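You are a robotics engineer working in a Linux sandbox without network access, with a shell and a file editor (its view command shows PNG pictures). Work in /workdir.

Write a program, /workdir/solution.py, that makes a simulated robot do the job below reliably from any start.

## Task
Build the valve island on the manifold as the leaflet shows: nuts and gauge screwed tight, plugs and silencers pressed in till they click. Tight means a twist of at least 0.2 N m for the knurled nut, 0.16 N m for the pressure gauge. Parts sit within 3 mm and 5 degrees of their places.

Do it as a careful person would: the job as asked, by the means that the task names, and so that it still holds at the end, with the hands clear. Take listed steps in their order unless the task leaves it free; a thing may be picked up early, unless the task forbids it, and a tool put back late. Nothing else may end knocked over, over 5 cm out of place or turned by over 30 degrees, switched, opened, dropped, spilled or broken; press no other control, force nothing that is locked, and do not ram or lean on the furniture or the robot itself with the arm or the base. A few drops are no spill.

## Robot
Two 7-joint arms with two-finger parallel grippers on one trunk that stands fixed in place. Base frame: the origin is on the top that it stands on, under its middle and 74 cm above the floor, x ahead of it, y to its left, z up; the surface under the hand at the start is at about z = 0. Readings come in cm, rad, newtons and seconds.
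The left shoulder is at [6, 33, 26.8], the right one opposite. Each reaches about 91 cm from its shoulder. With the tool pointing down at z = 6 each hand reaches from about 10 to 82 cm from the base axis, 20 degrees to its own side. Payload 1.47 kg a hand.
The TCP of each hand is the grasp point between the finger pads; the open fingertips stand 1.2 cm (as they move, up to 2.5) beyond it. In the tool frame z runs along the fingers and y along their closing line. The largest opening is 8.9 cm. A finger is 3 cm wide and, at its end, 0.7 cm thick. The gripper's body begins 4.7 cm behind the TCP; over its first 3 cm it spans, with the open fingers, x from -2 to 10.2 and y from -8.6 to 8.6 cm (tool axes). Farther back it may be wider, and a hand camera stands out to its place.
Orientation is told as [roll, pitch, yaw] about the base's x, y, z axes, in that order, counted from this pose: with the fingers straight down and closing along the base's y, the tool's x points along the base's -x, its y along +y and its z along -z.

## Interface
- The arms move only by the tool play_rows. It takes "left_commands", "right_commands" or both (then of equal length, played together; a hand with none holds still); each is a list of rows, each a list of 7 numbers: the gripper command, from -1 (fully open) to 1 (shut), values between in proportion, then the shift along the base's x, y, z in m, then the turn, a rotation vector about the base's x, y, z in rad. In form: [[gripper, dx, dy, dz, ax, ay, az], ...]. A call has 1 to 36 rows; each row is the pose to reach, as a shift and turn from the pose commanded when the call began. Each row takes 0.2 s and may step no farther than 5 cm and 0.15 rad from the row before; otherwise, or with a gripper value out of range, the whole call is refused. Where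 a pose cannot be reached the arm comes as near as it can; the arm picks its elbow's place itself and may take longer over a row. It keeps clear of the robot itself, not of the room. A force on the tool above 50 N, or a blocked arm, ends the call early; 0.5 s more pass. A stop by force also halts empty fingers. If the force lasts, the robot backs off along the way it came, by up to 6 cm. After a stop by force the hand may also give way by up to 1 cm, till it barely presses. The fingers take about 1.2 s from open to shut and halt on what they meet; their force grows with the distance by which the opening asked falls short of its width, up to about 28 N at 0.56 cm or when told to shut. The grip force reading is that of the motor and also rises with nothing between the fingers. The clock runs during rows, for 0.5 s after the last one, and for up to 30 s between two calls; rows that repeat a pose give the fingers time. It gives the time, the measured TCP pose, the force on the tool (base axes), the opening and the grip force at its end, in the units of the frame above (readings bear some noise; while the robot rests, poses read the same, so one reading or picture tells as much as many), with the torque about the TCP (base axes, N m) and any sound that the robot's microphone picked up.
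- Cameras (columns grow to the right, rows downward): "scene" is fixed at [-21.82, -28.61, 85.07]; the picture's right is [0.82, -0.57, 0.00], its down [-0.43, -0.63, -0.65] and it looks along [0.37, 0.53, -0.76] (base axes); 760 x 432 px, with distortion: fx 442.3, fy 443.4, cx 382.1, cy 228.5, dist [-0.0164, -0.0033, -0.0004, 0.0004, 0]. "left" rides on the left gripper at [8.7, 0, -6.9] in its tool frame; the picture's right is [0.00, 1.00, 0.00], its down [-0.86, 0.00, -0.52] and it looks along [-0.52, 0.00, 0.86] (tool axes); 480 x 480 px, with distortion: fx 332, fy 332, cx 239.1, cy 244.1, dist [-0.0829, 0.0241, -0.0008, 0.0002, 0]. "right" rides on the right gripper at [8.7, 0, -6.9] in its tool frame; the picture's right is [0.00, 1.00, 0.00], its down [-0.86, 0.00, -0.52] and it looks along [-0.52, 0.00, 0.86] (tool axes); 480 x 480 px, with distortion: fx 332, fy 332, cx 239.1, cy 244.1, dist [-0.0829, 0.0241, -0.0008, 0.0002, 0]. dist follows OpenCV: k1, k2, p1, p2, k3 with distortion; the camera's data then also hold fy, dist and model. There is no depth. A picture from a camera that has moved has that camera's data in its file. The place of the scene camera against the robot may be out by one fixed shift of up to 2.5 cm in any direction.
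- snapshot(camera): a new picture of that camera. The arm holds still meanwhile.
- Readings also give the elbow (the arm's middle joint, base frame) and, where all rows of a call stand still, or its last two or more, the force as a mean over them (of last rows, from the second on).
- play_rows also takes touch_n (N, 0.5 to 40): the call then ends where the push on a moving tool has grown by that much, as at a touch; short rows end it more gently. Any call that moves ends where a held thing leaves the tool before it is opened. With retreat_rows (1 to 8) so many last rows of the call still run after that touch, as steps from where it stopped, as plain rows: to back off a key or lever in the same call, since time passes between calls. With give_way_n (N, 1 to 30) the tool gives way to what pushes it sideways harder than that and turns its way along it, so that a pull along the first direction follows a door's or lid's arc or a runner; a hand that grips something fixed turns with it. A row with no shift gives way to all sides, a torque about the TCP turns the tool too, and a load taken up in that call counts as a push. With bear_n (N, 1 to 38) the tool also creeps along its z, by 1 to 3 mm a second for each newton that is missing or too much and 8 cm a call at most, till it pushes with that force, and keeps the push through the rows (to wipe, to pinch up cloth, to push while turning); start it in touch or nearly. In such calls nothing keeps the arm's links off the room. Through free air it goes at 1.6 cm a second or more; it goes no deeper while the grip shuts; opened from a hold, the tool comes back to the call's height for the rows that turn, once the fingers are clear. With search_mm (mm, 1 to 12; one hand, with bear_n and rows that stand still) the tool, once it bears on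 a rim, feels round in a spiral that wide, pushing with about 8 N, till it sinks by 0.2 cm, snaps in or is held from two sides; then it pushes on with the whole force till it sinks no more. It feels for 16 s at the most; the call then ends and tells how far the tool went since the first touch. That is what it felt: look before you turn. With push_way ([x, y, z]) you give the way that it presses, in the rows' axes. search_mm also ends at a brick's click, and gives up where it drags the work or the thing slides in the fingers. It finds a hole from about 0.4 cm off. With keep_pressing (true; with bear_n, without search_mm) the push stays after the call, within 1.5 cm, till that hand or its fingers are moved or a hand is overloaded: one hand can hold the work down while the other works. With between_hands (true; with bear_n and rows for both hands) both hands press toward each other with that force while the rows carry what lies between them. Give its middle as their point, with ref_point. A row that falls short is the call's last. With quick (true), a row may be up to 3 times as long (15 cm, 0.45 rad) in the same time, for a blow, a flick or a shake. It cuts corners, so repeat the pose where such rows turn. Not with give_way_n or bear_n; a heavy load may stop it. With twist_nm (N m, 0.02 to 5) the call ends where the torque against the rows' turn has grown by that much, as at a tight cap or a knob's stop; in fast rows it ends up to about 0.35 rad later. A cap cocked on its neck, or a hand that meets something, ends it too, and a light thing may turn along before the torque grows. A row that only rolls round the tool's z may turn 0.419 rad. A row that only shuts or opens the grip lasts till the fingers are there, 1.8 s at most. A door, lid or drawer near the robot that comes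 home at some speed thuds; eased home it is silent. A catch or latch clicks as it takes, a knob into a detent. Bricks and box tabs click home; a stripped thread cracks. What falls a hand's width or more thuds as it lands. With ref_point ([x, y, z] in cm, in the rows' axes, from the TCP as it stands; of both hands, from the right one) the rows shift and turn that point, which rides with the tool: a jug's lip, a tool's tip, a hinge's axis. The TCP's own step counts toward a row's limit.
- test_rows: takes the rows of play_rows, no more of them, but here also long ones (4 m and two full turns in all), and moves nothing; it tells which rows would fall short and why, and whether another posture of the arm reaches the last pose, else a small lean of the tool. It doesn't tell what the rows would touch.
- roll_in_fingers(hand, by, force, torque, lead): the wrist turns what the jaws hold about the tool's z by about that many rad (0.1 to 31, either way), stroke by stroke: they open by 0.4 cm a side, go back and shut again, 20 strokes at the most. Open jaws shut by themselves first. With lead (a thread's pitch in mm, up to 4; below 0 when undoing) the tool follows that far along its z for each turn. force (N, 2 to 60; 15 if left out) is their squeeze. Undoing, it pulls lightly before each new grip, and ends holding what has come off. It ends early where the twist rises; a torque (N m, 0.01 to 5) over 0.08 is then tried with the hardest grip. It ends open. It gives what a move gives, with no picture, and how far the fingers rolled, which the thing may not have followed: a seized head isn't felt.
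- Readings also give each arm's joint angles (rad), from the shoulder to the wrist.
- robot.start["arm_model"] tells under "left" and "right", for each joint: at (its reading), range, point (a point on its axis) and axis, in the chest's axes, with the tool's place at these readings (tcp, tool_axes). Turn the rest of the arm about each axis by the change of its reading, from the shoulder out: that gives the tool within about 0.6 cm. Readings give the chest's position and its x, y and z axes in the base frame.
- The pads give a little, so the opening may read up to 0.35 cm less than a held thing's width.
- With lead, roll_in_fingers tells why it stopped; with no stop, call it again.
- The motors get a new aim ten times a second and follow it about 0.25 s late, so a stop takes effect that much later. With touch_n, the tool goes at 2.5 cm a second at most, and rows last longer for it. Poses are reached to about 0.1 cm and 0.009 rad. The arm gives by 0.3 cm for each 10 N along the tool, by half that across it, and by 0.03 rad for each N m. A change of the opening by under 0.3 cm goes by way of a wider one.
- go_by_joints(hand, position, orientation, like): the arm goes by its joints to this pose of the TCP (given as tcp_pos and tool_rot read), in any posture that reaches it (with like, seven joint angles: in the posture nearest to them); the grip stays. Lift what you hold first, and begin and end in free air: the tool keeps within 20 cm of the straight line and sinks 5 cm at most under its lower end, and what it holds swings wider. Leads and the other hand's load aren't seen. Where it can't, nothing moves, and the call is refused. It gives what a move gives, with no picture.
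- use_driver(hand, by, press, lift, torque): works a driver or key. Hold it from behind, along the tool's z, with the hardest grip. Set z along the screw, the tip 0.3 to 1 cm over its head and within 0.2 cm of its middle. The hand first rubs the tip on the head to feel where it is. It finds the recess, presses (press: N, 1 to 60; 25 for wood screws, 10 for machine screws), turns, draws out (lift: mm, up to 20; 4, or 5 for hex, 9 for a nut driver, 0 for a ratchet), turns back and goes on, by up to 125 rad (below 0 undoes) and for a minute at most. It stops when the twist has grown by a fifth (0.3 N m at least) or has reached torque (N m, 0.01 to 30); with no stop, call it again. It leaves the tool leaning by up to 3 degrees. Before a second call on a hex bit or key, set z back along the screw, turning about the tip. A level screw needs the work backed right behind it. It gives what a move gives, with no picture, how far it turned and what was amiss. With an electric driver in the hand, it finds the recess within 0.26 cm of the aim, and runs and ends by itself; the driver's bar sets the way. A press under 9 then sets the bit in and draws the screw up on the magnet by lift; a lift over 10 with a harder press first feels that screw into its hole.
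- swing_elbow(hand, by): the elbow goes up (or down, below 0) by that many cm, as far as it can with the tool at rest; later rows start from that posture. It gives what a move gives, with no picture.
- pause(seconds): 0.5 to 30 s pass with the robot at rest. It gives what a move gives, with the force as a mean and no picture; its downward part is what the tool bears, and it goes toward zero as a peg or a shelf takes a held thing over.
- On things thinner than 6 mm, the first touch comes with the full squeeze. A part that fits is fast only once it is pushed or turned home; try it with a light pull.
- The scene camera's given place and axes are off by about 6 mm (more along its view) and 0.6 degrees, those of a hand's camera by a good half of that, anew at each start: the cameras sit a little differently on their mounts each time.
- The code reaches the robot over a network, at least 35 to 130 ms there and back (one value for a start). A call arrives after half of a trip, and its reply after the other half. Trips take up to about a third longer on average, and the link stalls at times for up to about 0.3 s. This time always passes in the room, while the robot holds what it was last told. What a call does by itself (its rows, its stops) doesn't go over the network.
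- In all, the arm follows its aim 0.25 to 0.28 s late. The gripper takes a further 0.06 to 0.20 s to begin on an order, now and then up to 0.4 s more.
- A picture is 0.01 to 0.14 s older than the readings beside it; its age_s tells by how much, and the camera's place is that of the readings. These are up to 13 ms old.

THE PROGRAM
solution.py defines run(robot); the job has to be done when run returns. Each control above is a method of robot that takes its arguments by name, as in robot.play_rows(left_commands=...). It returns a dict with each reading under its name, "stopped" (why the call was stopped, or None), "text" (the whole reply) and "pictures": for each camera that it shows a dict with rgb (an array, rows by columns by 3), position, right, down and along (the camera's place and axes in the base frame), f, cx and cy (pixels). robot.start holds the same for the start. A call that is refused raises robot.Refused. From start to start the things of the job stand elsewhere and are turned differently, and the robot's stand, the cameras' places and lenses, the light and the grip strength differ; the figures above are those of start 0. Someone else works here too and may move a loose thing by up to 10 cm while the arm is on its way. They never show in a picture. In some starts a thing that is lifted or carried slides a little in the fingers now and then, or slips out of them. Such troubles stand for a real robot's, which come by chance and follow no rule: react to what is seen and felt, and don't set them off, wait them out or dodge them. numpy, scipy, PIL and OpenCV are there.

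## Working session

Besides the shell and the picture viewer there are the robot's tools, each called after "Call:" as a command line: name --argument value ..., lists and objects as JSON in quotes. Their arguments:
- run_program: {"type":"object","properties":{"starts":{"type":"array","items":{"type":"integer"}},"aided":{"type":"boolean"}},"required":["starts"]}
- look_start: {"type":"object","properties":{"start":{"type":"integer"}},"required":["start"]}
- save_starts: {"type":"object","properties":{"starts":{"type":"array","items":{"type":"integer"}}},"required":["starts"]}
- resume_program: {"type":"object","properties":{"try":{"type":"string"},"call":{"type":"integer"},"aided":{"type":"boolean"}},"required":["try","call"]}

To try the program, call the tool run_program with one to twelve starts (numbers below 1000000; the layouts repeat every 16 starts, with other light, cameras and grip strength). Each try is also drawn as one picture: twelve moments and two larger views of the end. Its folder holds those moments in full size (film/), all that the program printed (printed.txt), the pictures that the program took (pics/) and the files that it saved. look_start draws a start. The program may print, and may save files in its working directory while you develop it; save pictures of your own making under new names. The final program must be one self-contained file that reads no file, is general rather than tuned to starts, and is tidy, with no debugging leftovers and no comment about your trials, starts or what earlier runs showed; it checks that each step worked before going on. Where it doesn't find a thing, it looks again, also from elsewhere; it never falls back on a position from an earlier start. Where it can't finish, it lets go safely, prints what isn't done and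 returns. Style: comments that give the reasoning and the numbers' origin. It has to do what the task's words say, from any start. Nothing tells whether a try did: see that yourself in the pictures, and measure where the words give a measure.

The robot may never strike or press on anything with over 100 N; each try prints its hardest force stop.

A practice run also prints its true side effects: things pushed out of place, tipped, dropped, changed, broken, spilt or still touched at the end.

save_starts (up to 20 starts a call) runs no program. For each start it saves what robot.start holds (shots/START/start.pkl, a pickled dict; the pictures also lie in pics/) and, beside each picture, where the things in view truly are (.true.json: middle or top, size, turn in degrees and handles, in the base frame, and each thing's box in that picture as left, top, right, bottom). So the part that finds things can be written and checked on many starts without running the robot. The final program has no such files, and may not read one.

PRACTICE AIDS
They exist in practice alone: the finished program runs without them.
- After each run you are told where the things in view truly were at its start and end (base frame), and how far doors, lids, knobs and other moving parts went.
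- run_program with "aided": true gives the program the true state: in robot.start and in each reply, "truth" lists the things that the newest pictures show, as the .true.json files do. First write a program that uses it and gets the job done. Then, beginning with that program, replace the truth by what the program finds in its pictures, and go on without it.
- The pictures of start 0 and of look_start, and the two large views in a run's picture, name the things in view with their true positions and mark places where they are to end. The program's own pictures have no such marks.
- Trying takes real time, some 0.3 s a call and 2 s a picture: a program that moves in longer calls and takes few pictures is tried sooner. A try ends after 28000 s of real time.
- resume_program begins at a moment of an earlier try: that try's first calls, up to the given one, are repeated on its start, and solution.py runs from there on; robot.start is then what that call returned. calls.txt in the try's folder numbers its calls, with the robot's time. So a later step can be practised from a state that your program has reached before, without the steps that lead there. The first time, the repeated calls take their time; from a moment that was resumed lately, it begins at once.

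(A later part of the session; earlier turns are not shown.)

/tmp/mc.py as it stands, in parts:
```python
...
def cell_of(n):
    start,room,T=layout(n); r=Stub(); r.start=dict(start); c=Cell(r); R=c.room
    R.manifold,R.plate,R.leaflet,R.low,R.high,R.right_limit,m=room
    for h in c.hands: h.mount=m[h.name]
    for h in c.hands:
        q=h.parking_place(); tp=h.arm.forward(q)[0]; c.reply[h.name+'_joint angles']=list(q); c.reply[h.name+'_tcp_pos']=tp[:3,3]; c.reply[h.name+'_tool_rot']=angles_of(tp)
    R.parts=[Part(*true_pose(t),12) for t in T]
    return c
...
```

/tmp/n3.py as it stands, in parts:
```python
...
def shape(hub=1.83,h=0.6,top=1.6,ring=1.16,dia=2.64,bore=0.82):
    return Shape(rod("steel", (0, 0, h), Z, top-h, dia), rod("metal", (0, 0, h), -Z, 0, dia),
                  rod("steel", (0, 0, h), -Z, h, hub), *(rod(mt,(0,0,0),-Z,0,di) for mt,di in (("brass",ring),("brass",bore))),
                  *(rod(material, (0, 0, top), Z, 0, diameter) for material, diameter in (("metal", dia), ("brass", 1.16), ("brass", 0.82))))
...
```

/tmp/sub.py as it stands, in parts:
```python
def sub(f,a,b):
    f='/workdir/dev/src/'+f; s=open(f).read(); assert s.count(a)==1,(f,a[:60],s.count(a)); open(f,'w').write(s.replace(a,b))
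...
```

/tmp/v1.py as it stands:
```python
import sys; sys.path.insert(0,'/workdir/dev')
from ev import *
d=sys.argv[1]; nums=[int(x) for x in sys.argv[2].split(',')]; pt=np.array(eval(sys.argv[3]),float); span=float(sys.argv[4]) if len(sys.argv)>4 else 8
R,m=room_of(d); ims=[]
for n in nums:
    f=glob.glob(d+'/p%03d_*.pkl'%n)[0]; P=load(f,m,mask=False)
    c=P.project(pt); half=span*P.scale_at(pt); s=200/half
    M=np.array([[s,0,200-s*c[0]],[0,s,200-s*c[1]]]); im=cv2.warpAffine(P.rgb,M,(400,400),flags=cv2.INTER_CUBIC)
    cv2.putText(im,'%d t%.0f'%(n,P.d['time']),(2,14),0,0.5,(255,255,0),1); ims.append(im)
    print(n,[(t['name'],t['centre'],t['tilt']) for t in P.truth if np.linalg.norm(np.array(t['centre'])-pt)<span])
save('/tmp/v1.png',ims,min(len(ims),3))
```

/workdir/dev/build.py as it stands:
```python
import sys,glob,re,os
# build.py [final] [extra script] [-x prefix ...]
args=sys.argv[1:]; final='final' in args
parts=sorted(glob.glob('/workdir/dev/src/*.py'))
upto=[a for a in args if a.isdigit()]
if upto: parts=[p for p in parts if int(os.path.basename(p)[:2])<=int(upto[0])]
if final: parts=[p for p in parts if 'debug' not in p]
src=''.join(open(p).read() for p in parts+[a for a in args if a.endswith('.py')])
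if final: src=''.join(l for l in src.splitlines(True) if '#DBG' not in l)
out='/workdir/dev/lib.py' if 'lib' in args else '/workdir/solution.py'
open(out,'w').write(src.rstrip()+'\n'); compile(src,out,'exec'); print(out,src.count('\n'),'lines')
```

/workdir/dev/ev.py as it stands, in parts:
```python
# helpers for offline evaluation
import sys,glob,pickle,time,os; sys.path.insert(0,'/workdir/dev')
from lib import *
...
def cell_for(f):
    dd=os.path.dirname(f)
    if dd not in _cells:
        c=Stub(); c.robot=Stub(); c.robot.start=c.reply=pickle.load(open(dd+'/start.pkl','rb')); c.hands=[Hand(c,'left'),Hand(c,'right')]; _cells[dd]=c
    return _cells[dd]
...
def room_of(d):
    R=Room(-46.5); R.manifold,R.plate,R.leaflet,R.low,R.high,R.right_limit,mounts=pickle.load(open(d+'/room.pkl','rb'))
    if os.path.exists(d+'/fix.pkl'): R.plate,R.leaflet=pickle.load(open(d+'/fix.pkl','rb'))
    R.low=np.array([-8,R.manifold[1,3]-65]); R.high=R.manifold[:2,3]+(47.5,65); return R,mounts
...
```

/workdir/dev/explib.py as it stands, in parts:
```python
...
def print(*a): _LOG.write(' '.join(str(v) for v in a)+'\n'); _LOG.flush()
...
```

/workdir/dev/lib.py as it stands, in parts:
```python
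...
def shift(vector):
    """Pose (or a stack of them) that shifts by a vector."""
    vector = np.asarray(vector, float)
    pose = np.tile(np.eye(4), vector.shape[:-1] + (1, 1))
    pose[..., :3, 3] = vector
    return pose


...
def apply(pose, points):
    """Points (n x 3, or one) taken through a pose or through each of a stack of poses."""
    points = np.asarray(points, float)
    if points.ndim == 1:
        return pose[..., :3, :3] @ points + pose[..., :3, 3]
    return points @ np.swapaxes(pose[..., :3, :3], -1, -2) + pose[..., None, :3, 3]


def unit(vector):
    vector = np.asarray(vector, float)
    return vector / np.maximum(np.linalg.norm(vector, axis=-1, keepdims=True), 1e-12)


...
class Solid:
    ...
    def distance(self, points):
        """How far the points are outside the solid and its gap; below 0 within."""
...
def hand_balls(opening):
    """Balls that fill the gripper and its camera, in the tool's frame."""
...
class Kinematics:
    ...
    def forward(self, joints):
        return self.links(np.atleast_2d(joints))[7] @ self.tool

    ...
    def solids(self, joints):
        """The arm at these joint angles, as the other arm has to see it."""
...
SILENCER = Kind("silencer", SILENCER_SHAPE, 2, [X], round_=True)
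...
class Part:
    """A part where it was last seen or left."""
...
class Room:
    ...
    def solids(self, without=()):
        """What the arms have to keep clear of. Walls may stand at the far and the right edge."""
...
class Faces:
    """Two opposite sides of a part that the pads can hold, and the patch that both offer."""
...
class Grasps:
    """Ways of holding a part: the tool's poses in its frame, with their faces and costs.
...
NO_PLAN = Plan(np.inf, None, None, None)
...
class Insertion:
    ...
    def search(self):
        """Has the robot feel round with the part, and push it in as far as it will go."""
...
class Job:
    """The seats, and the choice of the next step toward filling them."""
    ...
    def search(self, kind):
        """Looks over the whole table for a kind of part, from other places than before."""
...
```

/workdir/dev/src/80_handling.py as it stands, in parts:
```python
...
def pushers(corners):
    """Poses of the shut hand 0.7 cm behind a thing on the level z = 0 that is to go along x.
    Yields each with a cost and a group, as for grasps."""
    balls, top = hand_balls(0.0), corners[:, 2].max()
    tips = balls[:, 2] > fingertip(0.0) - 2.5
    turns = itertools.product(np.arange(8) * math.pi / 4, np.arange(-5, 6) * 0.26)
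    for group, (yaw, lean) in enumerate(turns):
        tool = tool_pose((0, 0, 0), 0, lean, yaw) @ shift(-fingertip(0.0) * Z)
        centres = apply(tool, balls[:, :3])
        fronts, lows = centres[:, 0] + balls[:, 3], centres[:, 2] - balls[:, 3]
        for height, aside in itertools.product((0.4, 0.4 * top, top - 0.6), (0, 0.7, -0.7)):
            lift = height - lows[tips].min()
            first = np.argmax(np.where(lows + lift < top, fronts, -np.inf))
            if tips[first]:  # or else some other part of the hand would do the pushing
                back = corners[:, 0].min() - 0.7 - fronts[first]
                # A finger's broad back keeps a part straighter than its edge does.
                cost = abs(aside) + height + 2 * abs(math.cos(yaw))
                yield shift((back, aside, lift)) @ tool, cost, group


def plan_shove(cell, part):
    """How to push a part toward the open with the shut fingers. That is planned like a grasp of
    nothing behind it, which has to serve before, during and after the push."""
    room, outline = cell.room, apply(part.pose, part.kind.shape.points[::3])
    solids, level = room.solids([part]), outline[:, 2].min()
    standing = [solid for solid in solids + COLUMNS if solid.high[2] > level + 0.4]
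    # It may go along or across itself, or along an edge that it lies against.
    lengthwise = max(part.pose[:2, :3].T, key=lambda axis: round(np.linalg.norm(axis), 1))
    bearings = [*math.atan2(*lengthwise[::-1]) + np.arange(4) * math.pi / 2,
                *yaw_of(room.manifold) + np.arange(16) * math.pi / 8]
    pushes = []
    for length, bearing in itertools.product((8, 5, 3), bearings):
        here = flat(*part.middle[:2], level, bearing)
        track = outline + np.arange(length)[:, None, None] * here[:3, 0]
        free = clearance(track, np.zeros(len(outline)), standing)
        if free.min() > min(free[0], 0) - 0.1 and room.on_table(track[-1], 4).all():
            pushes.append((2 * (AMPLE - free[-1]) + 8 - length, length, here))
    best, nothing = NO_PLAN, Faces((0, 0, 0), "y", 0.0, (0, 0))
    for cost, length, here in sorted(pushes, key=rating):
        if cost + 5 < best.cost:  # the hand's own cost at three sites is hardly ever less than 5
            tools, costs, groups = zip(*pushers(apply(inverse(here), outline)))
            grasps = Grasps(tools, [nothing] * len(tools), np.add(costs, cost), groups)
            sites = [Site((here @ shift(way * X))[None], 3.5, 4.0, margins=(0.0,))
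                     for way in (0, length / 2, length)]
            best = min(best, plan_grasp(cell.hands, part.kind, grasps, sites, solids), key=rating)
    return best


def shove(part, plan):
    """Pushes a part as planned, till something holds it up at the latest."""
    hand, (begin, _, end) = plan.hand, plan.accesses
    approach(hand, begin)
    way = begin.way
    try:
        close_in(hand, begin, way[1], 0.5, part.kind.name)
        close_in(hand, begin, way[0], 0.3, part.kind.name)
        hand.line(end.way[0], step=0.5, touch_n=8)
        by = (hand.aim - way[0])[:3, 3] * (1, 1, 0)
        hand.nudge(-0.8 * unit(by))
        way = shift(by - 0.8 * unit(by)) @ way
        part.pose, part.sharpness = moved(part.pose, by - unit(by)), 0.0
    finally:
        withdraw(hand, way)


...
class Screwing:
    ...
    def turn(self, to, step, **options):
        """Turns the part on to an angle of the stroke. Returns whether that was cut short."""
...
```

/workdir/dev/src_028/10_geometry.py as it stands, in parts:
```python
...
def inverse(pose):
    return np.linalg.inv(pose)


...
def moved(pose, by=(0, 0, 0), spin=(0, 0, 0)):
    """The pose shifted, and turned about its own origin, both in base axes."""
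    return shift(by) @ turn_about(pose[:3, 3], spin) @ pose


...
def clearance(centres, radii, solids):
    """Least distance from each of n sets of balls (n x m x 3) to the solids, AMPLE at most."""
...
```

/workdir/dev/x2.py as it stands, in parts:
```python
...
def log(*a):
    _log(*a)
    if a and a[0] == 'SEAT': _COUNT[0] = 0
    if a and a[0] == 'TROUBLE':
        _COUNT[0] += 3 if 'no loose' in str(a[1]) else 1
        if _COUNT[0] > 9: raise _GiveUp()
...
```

```bash
cd /workdir; export OMP_NUM_THREADS=1 OPENBLAS_NUM_THREADS=1; awk '$1+0>=2435 && $1+0<=2499' runs/029_start15/log.txt | cut -c1-330 | grep -v "go dq"; n=$(grep picture runs/029_start15/log.txt | awk '$1>2430 && $1<2500 {printf "%s,", $3}' | cut -d, -f1-3); python /tmp/v1.py runs/029_start15 $n '(18.7,-46.2,0.8)' 9 | cut -c1-200; cp /tmp/v1.png /tmp/v1a.png; python /tmp/v1.py runs/029_start2 172,188,214 '(23.2,-40.4,1.2)' 7 | cut -c1-200; python - <<'E'
import cv2,numpy as np
cv2.imwrite('/tmp/v1.png',np.vstack([cv2.imread('/tmp/v1a.png'),cv2.imread('/tmp/v1.png')]))
E
```

```text
2435.6    picture 203 right look
2435.6    new silencer [ 18.61 -46.97   0.8 ]  ] yaw -95.1 tilt 90.0 [3.43 1.   0.73] 11.42
2435.6    plan silencer [ 18.61 -46.97   0.8 ] tilt 90 sharp 11 direct no plan
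2435.6    shove silencer [ 18.61 -46.97   0.8 ] right cost 12.5 w0.0 1.9 at [ 17.91 -51.8    3.42] lean 30 open 0.0 q [-1.21 -0.16  0.    2.6   0.19  1.2   0.25] | 1.8 at [ 17.91 -47.8    3.42] lean 30 open 0.0 q [-1.16 -0.29  0.    2.73  0.21  1.2   0.28] | 1.8 at [ 17.92 -43.8    3.42] lean 30 open 0.0 q [-1.1  -0.44  0.    2.
2451.1      r rows8 {'touch_n': 6} [17.9, -51.83, 6.96] err [-0.01 -0.03  0.04] F [-0.5, -0.3, 0.9] Tz 0.02 op 0.02 23.00 q3,7 -0.04 0.24  
2454.0      r rows12 {'touch_n': 6} [17.95, -51.83, 3.48] err [ 0.04 -0.03  0.06] F [1.1, -0.3, 0.9] Tz -0.03 op 0.02 22.90 q3,7 -0.04 0.21  
2456.1      r rows16 {'touch_n': 8} [17.93, -49.41, 3.61] err [ 0.02 -0.    0.19] F [0.3, -0.3, 2.1] Tz 0.01 op 0.02 23.00 q3,7 -0.04 0.22 stopped in row 7 (right hand): the force on the tool changed by as much as was asked; the commanded pose now l 
2456.8      r rows1  [17.88, -50.24, 3.47] err [-0.03 -0.03  0.05] F [0.0, 0.7, -0.1] Tz 0.00 op 0.02 22.70 q3,7 -0.04 0.22  
2458.0      r rows3  [17.94, -50.37, 6.94] err [ 0.03 -0.16  0.02] F [-0.1, -0.4, -0.2] Tz 0.00 op 0.02 22.10 q3,7 -0.05 0.26  
2459.2      r rows2  [17.86, -52.36, 10.46] err [-0.05 -0.16  0.07] F [0.4, 0.5, -0.2] Tz -0.04 op 0.02 23.00 q3,7 -0.07 0.27  
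2463.2    picture 204 right look
2463.2    plan silencer [ 18.74 -46.2    0.8 ] tilt 90 sharp 12 direct no plan
2463.2    shove silencer [ 18.74 -46.2    0.8 ] right cost 8.1 w0.0 1.8 at [ 20.32 -42.84   3.78] lean 30 open 0.0 q [-0.85 -0.35  0.    2.76  0.17  1.23  0.23] | 1.7 at [ 18.78 -46.53   3.78] lean 30 open 0.0 q [-0.96 -0.27  0.    2.69  0.11  1.24  0.15] | 1.4 at [ 17.24 -50.22   3.78] lean 30 open 0.0 q [-1.06 -0.19  0.    2.6
2473.4      r rows8 {'touch_n': 6} [20.31, -42.86, 7.27] err [-0.01 -0.02 -0.01] F [0.2, -0.5, 1.2] Tz -0.03 op 0.02 22.80 q3,7 0.03 0.22  
2476.3      r rows12 {'touch_n': 6} [20.3, -42.8, 3.81] err [-0.02  0.04  0.03] F [0.1, -0.4, 0.0] Tz 0.01 op 0.02 22.50 q3,7 0.03 0.19  
2477.6      r rows16 {'touch_n': 8} [20.14, -43.26, 3.85] err [ 0.   -0.    0.07] F [0.9, 1.2, 0.8] Tz 0.02 op 0.02 22.90 q3,7 0.02 0.18 stopped in row 3 (right hand): the force on the tool changed by as much as was asked; the commanded pose now l 
2478.3      r rows1  [20.47, -42.58, 3.83] err [ 0.02 -0.06  0.05] F [0.0, 0.4, 0.1] Tz -0.01 op 0.02 22.30 q3,7 0.03 0.20  
2479.5      r rows3  [20.38, -42.55, 7.3] err [-0.07 -0.03  0.02] F [-0.2, -0.6, 0.2] Tz -0.02 op 0.02 23.00 q3,7 0.02 0.23  
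2480.5      r rows2  [21.16, -44.38, 10.8] err [-0.04 -0.02  0.05] F [0.3, -0.1, 0.1] Tz 0.00 op 0.02 22.40 q3,7 0.00 0.24  
2482.0    picture 205 right look
2482.0    plan silencer [ 18.75 -46.25   0.8 ] tilt 90 sharp 12 direct no plan
2482.0    shove silencer [ 18.75 -46.25   0.8 ] right cost 7.7 w0.0 1.7 at [ 20.32 -42.89   3.78] lean 30 open 0.0 q [-0.85 -0.34  0.    2.75  0.17  1.23  0.23] | 1.6 at [ 18.79 -46.58   3.78] lean 30 open 0.0 q [-0.96 -0.27  0.    2.69  0.11  1.24  0.15] | 1.2 at [ 17.25 -50.27   3.78] lean 30 open 0.0 q [-1.07 -0.19  0.    2.6
2488.8      r rows8 {'touch_n': 6} [20.33, -42.94, 7.32] err [ 0.01 -0.05  0.04] F [-0.4, -0.5, 0.0] Tz 0.00 op 0.02 23.00 q3,7 -0.00 0.23  
2491.8      r rows12 {'touch_n': 6} [20.33, -42.9, 3.74] err [ 0.01 -0.01 -0.04] F [0.0, -0.1, -0.4] Tz -0.03 op 0.02 22.60 q3,7 -0.01 0.20  
2493.0      r rows16 {'touch_n': 8} [20.13, -43.29, 3.88] err [-0.02  0.01  0.1 ] F [0.6, 1.5, 0.3] Tz -0.01 op 0.02 22.80 q3,7 -0.02 0.19 stopped in row 3 (right hand): the force on the tool changed by as much as was asked; the commanded pose now l 
2493.8      r rows1  [20.48, -42.58, 3.88] err [ 0.02 -0.02  0.1 ] F [-0.4, -0.5, 0.2] Tz -0.02 op 0.02 22.50 q3,7 -0.00 0.20  
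2494.9      r rows3  [20.49, -42.5, 7.29] err [0.03 0.06 0.01] F [-0.4, 0.0, -0.2] Tz 0.01 op 0.02 22.30 q3,7 -0.01 0.24  
2495.9      r rows2  [21.23, -44.34, 10.8] err [0.01 0.06 0.05] F [-0.7, 0.8, -0.3] Tz 0.03 op 0.02 22.90 q3,7 -0.03 0.25  
2498.2    picture 206 right look
2498.2    plan silencer [ 18.67 -46.21   0.8 ] tilt 90 sharp 10 direct no plan
2498.2    shove silencer [ 18.67 -46.21   0.8 ] right cost 7.7 w0.0 1.7 at [ 20.25 -42.84   3.78] lean 30 open 0.0 q [-0.85 -0.35  0.    2.76  0.17  1.23  0.23] | 1.6 at [ 18.71 -46.53   3.78] lean 30 open 0.0 q [-0.97 -0.27  0.    2.69  0.11  1.24  0.15] | 1.3 at [ 17.17 -50.23   3.78] lean 30 open 0.0 q [-1.07 -0.19  0.    2.6
203 []
204 []
205 []
172 [('knurled nut', [23.3, -40.5, 1.2], 159)]
188 [('knurled nut', [23.3, -40.5, 1.2], 159)]
214 [('knurled nut', [23.3, -40.5, 1.2], 159)]
```

View /tmp/v1.png

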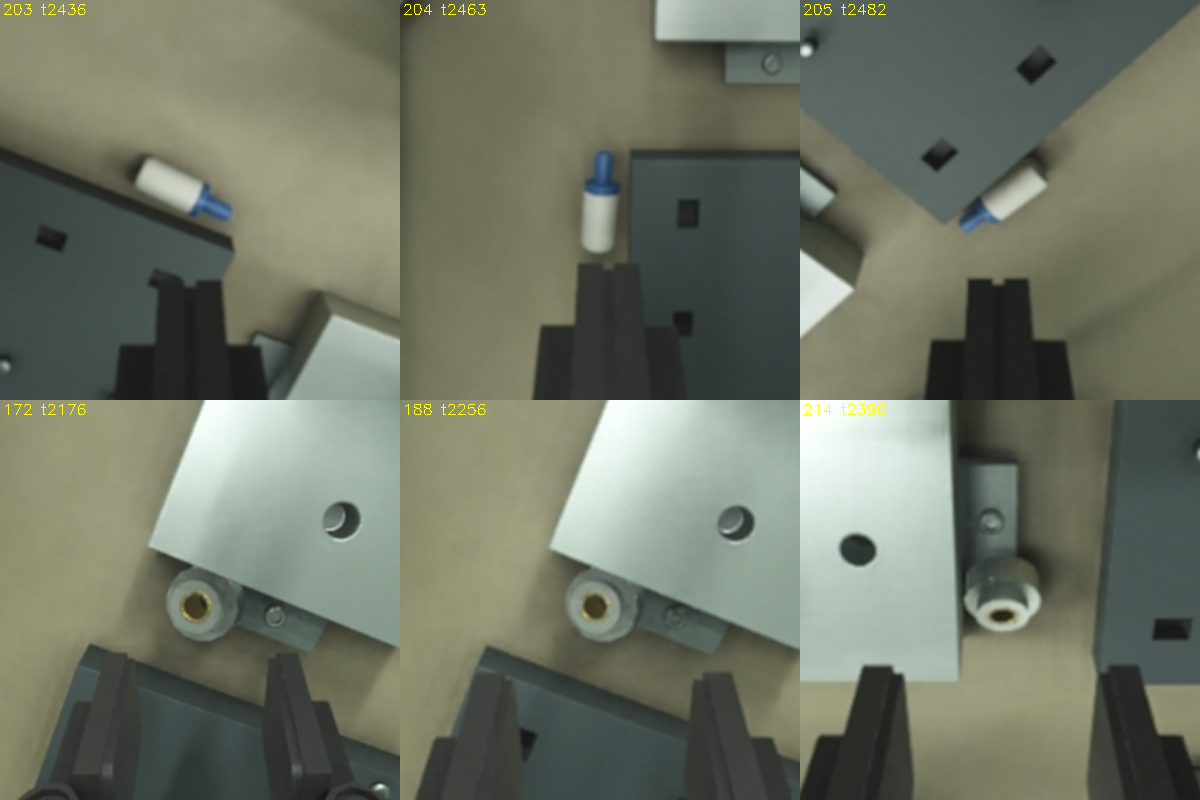

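```bash
cd /workdir; export OMP_NUM_THREADS=1 OPENBLAS_NUM_THREADS=1; cat > /tmp/s2.py <<'E'
import sys; sys.path.insert(0,'/workdir/dev')
from ev import *
import re
V=lambda s:np.array(s.replace(',',' ').split(),float)
for d in sorted(glob.glob('/workdir/runs/029_start*')):
    L=open(d+'/log.txt').read().split('\n'); c=cell_for(d+'/x'); R,_=room_of(d); prev=None
    for i,l in enumerate(L):
        if ' shove ' not in l or 'no plan' in l: continue
        name=re.search(r'shove (.*?) \[',l).group(1); mid=V(re.search(r'\[(.*?)\]',l).group(1)); h=c.hands['right' in l]
        at=[V(x) for x in re.findall(r'at \[(.*?)\]',l)]; q=V(re.search(r'q \[(.*?)\]',l).group(1)); T=h.arm.forward(q)[0]
        u=unit(at[2]-at[0]); side=np.cross(Z,u); k=next((k for k in range(i+1,i+25) if "'touch_n': 8" in L[k] or 'TROUBLE' in L[k]),None)
        if 'TROUBLE' in L[k]: res='blocked on descent'
        else: res='went %.1f/%.0f %s'%((V(re.search(r'\} \[(.*?)\]',L[k]).group(1))-at[0])@u,np.linalg.norm(at[2]-at[0]),'STOP' if 'stopped' in L[k] else '')
        balls=hand_balls(0.0); C=apply(T,balls[:,:3]); C+=at[0]-T[:3,3]; tip=C[balls[:,2]>0]; low=(tip[:,2]-balls[balls[:,2]>0,3]).min()
        gap=min((s.distance(apply(shift(at[0]-T[:3,3]+w*u)@T,balls[:,:3]))+s.gap-balls[:,3]).min() for s in R.solids() if s.high[2]>0.5 for w in (0,0.5,1,1.5,2,2.5,3))
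        line='%s %s %s | tip leads %.2f side %.2f | closing.u %.2f low %.1f gap %.2f | %s'%(d[-2:],name,mid.round(0),T[:3,2]@u,T[:3,2]@side,abs(T[:3,1]@u),low,gap,res)
        if line[:60]!=prev: print(line)
        prev=line[:60]
E
python /tmp/s2.py | awk '!s[substr($0,1,30) substr($0,length($0)-12)]++' | cut -c1-150
```

```text
t0 coil [ 46. -20.   4.] | tip leads 0.00 side 0.01 | closing.u 0.00 low 0.4 gap 7.24 | went 8.0/8 
t0 coil [ 51. -25.   4.] | tip leads 0.00 side -0.00 | closing.u 0.01 low 0.4 gap 9.28 | went 8.0/8 
t0 coil [ 56. -20.   4.] | tip leads 0.00 side 0.00 | closing.u 0.00 low 0.4 gap 4.65 | went 8.1/8 
t0 coil [ 37. -18.   1.] | tip leads 0.00 side 0.00 | closing.u 1.00 low 1.1 gap 0.22 | went 8.0/8 
12 coil [18.  3.  1.] | tip leads 0.00 side -0.00 | closing.u 1.00 low 2.2 gap 0.81 | went 8.1/8 
12 coil [29. 11.  1.] | tip leads -0.00 side -0.01 | closing.u 1.00 low 2.1 gap 0.45 | blocked on descent
12 coil [29. 11.  1.] | tip leads 0.00 side 0.00 | closing.u 1.00 low 2.2 gap 0.65 | went 8.0/8 
12 coil [ 17. -24.   1.] | tip leads -0.18 side 0.18 | closing.u 0.71 low 2.1 gap 0.62 | went 8.1/8 
12 nut [ 20. -31.   1.] | tip leads 0.35 side 0.35 | closing.u 0.70 low 2.0 gap 0.25 | went 2.7/8 STOP
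15 gold valve [30.  1.  2.] | tip leads 0.00 side -0.00 | closing.u 0.70 low 1.6 gap 0.46 | went 8.0/8 
15 blue valve [ 17. -59.   2.] | tip leads 0.00 side 0.00 | closing.u 1.00 low 3.3 gap 1.29 | went 8.0/8 
15 coil [23.  1.  1.] | tip leads 0.00 side 0.01 | closing.u 1.00 low 1.1 gap -0.30 | went 0.4/8 STOP
15 nut [ 22. -41.   1.] | tip leads -0.00 side -0.50 | closing.u 1.00 low 1.0 gap 0.72 | went 2.3/8 STOP
15 nut [ 21. -40.   1.] | tip leads -0.00 side -0.50 | closing.u 1.00 low 0.6 gap 0.37 | went 3.1/8 STOP
15 silencer [ 19. -47.   1.] | tip leads 0.50 side 0.00 | closing.u 0.00 low 0.6 gap 0.61 | went 2.4/8 STOP
15 silencer [ 19. -46.   1.] | tip leads -0.35 side -0.35 | closing.u 0.71 low 1.0 gap -0.59 | went 0.5/8 STOP
15 silencer [ 19. -46.   1.] | tip leads -0.35 side -0.35 | closing.u 0.71 low 1.0 gap -0.55 | went 0.4/8 STOP
15 silencer [ 19. -47.   1.] | tip leads 0.50 side -0.00 | closing.u 0.01 low 1.0 gap 0.66 | went 2.3/8 STOP
15 silencer [ 19. -46.   1.] | tip leads -0.35 side -0.35 | closing.u 0.70 low 1.0 gap -0.41 | went 1.1/8 STOP
15 silencer [ 19. -46.   1.] | tip leads -0.50 side 0.00 | closing.u 0.00 low 1.0 gap 0.07 | went 8.0/8 
t2 gold valve [ 28. -41.   4.] | tip leads 0.01 side 0.25 | closing.u 1.00 low 3.4 gap 1.36 | went 8.0/8 
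t2 blue valve [ 41. -57.   2.] | tip leads 0.00 side 0.00 | closing.u 1.00 low 3.2 gap 1.15 | went 8.0/8 
t2 coil [34. -7.  1.] | tip leads 0.00 side -0.00 | closing.u 1.00 low 2.2 gap 0.55 | went 8.0/8 
t2 coil [ 18. -16.   1.] | tip leads -0.00 side -0.00 | closing.u 1.00 low 1.1 gap 0.07 | went 7.9/8 
t2 silencer [28. -2.  2.] | tip leads 0.00 side 0.00 | closing.u 0.71 low 1.8 gap 0.62 | went 8.0/8 
t2 silencer [30. -2.  1.] | tip leads -0.00 side -0.50 | closing.u 1.00 low 1.0 gap 0.52 | went 8.1/8 
t2 silencer [30. -2.  1.] | tip leads -0.00 side -0.26 | closing.u 1.00 low 1.0 gap 0.26 | went 3.9/8 STOP
t2 silencer [ 33. -29.   1.] | tip leads 0.00 side 0.01 | closing.u 1.00 low 0.6 gap 0.80 | went 8.0/8 
t2 silencer [ 33. -23.   1.] | tip leads 0.00 side -0.01 | closing.u 1.00 low 0.6 gap 0.49 | went 4.9/8 STOP
t5 gold valve [23. 14.  2.] | tip leads 0.00 side -0.00 | closing.u 1.00 low 3.3 gap 0.49 | went 8.0/8 
t5 blue valve [47. -5.  2.] | tip leads 0.00 side 0.00 | closing.u 1.00 low 2.8 gap 0.80 | went 8.0/8 
t5 coil [23. 11.  1.] | tip leads 0.00 side 0.25 | closing.u 1.00 low 2.1 gap 0.34 | went 8.0/8 
t5 coil [23.  9.  1.] | tip leads 0.00 side -0.00 | closing.u 1.00 low 1.1 gap 0.39 | went 8.0/8 
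t5 coil [30.  4.  3.] | tip leads -0.00 side 0.00 | closing.u 1.00 low 3.1 gap 0.30 | went 8.0/8 
t9 coil [ 34. -58.   1.] | tip leads 0.00 side 0.00 | closing.u 0.70 low 2.1 gap 0.15 | went 8.0/8 
t9 coil [30. -5.  1.] | tip leads -0.00 side 0.00 | closing.u 1.00 low 1.1 gap 0.32 | went 8.0/8 
t9 coil [ 24. -30.   1.] | tip leads -0.50 side 0.00 | closing.u 0.00 low 2.1 gap 0.64 | went 8.0/8 
t9 nut [ 14. -15.   1.] | tip leads 0.00 side 0.00 | closing.u 1.00 low 1.1 gap 0.67 | went 2.5/5 STOP
t9 nut [ 14. -17.   1.] | tip leads -0.00 side 0.49 | closing.u 1.00 low 2.0 gap 0.38 | went 5.0/5 
t9 nut [ 15. -17.   1.] | tip leads -0.35 side -0.35 | closing.u 0.71 low 1.1 gap 0.67 | went 8.0/8 
t9 nut [ 14. -15.   1.] | tip leads -0.00 side -0.00 | closing.u 1.00 low 2.2 gap 0.54 | went 4.7/8 STOP
t9 nut [ 15. -14.   1.] | tip leads -0.19 side -0.18 | closing.u 0.71 low 0.4 gap 0.48 | went 0.0/8 STOP
t9 nut [ 15. -14.   1.] | tip leads -0.18 side -0.18 | closing.u 0.71 low 0.4 gap 0.52 | went 8.1/8 
```

```bash
cd /workdir; export OMP_NUM_THREADS=1 OPENBLAS_NUM_THREADS=1; cat > /tmp/e3.py <<'E'
import sys; sys.path.insert(0,'/tmp')
from sub import *
sub('80_handling.py','''            if tips[first]:  # or else some other part of the hand would do the pushing
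''','''            overhang = fronts[first] - fronts[tips & (lows + lift < height + 0.3)].max()
            # The fingertips are to do the pushing. Under 40 degrees or less they would wedge.
            if tips[first] and overhang < 1.2 * (top - height):
''')
sub('80_handling.py','''    best, nothing = NO_PLAN, Faces((0, 0, 0), "y", 0.0, (0, 0))
''','''    best, nothing = NO_PLAN, Faces((0, 0, 0), "y", 0.0, (0, 0))
    fingers = hand_balls(0.0)[hand_balls(0.0)[:, 2] > -2]
''')
sub('80_handling.py','''            tools, costs, groups = zip(*pushers(apply(inverse(here), outline)))
            grasps = Grasps(tools, [nothing] * len(tools), np.add(costs, cost), groups)
''','''            tools, costs, groups = zip(*pushers(apply(inverse(here), outline)))
            centres = apply(here @ np.array(tools), fingers[:, :3])
            slack = np.min([clearance(centres + way * here[:3, 0], fingers[:, 3], standing)
                            for way in range(length)], 0)  # a corner may jut in between the sites
            costs = np.where(slack > 0, np.add(costs, cost), np.inf)
            grasps = Grasps(tools, [nothing] * len(tools), costs, groups)
''')
sub('80_handling.py','''        hand.line(end.way[0], step=0.5, touch_n=8)
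''','''        if hand.line(end.way[0], step=0.5, touch_n=8):
            hand.shunned.append(begin.joints)
''')
sub('80_handling.py','''    """Pushes a part as planned, till something holds it up at the latest."""''','''    """Pushes a part as planned. If something holds it up, the next push is to go another way."""''')
E
python /tmp/e3.py; python dev/build.py lib; sed -n '/^def clearance/,/^$/p' dev/src/10_geometry.py; cat > /tmp/s3.py <<'E'
import sys; sys.path.insert(0,'/tmp')
from mc import *
for mid,yaw in (((18.61,-46.97),-95.1),((18.74,-46.2),-92)):
    c=cell_of(15); R=c.room; J=Job(c); R.parts=[]
    for s in J.seats[:16]:
        q=Part(s.kind,s.pose,20); q.fitted=True; R.parts.append(q)
    T=turn(Z,math.radians(yaw))@SILENCER.rests[1]; T=moved(T,(np.array([*mid,0])-apply(T,SILENCER.shape.middle))*(1,1,0)); p=Part(SILENCER,T,12); R.parts.append(p)
    print('axis',T[:3,2])
    for k in range(3):
        t=time.time(); P=plan_shove(c,p); a,_,b=P.accesses; u=unit(b.way[0][:3,3]-a.way[0][:3,3]); W=a.way[0]
        print('cost %.1f'%P.cost,W[:3,3],'dir',u,'tip leads %.2f side %.2f closing %.2f'%(W[:3,2]@u,W[:3,2]@np.cross(Z,u),abs(W[:3,1]@u)),'%.1fs'%(time.time()-t)); P.hand.shunned.append(a.joints)
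E
python /tmp/s3.py; time python /tmp/mc.py /tmp/mc_0.pkl STUCK,shove
```

```text
/workdir/dev/lib.py 2998 lines
def clearance(centres, radii, solids):
    """Least distance from each of n sets of balls (n x m x 3) to the solids, AMPLE at most."""
    least = np.full(len(centres), AMPLE)
    if not len(centres):
        return least
    # Only those sets, and those of their balls, whose bounding boxes come near a solid count.
    lows = np.array([solid.low for solid in solids])[..., None]
    highs = np.array([solid.high for solid in solids])[..., None]
    by_axis = np.ascontiguousarray(centres.transpose(2, 0, 1))
    near_balls, near_sets = (
        ((by_axis.max(axis) + reach > lows) & (by_axis.min(axis) - reach < highs)).all(1)
        for axis, reach in ((1, radii + AMPLE), (2, radii.max() + AMPLE)))
    for i in np.flatnonzero(near_balls.any(1) & near_sets.any(1)):
        sets, balls = near_sets[i], near_balls[i]
        distances = solids[i].distance(centres[sets][:, balls]) - radii[balls]
        least[sets] = np.minimum(least[sets], distances.min(1))
    return least

axis [-0.09 -1.    0.  ]
cost 10.7 [ 18.52 -51.78   3.69] dir [-0.38  0.92  0.  ] tip leads 0.50 side -0.50 closing 0.71 5.5s
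cost 11.1 [ 17.91 -51.81   3.42] dir [-0.  1.  0.] tip leads 0.50 side -0.00 closing 0.00 5.7s
cost 11.4 [ 18.77 -51.22   3.78] dir [-0.  1.  0.] tip leads 0.35 side 0.35 closing 0.71 5.7s
axis [-0.03 -1.    0.  ]
cost 9.4 [ 19.43 -42.69   3.78] dir [-0.38 -0.92  0.  ] tip leads -0.50 side -0.00 closing 0.00 3.9s
cost 11.5 [ 19.43 -42.69   3.78] dir [-0.38 -0.92  0.  ] tip leads -0.50 side -0.00 closing 0.00 6.8s
cost 11.8 [ 19.43 -42.69   3.78] dir [-0.38 -0.92  0.  ] tip leads -0.50 side -0.00 closing 0.00 6.7s
[(('STUCK', 0), 4), (('STUCK', 2.8), 8), (('grasp', 0), 10), (('grasp', 2.0), 9), (('shove', 0), 19), (('shove', 2.0), 2), (('shove', 2.8), 5)] max t 11
34 L2 gold valve lev 2.8 [ 26.1 -18.4   4.5] man [0.1 2.6] tilt 157 gap 0.0 t 3
160 L0 gold valve lev 2.8 [21.1 26.8  4.5] man [0.1 2.8] tilt 174 gap 0.0 t 4
155 L11 gold valve lev 2.8 [ 26.5 -18.9   4.5] man [ 0.5 -2.9] tilt 0 gap 0.0 t 4
440 L8 gold valve lev 2.8 [ 26.8 -19.4   4.5] man [ 0.8 -3.4] tilt 0 gap 0.0 t 4
16 L0 nut lev 0 [27.9 14.7  0.8] man [ 6.9 -9.3] tilt 180 gap 0.0 t 4
92 L12 nut lev 2.8 [ 28.5 -16.8   3.6] man [ 2.5 -5.8] tilt 0 gap 0.0 t 4
137 L9 nut lev 0 [ 12.5 -38.5   0.8] man [ -8.5 -27.5] tilt 0 gap 0.1 t 4
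338 L2 nut lev 2.8 [ 27.7 -26.5   3.6] man [ 1.7 -5.4] tilt 0 gap 0.0 t 6
262 L6 plug lev 2.8 [ 24.9 -16.4   4.6] man [-1.1 -5.4] tilt 43 gap 0.1 t 2
448 L0 plug lev 0 [14.5 23.2  1.8] man [-6.5 -0.8] tilt 43 gap 0.0 t 4
463 L15 plug lev 2.8 [ 21.6 -14.9   3.9] man [-4.4  6.1] tilt 90 gap 0.1 t 2
226 L2 silencer lev 0 [ 14.  -30.7   2.2] man [-12.   -9.6] tilt 0 gap 0.0 t 11
real	1m46.257s
user	3m22.754s
sys	0m5.355s
```

```bash
cd /workdir && export OMP_NUM_THREADS=1 OPENBLAS_NUM_THREADS=1 && python dev/build.py final && python -c "import solution" && python /tmp/unused.py; awk 'length($0)>100' solution.py | head; wc solution.py; grep -n -i -E "pickle|open\(|imwrite|truth|log\(|debug|trial|start [0-9]|run [0-9]" solution.py | head -20
```

```text
/workdir/solution.py 2930 lines
unused top []
unused methods []
unread attrs set()
  2930  18771 151376 solution.py
436:        self.tones = np.log(self.rgb.astype(np.float32) + 20)
561:    return 4 * np.log1p(np.einsum("...i,...i", off, off) / 8) + float(np.log(spread).sum())
```

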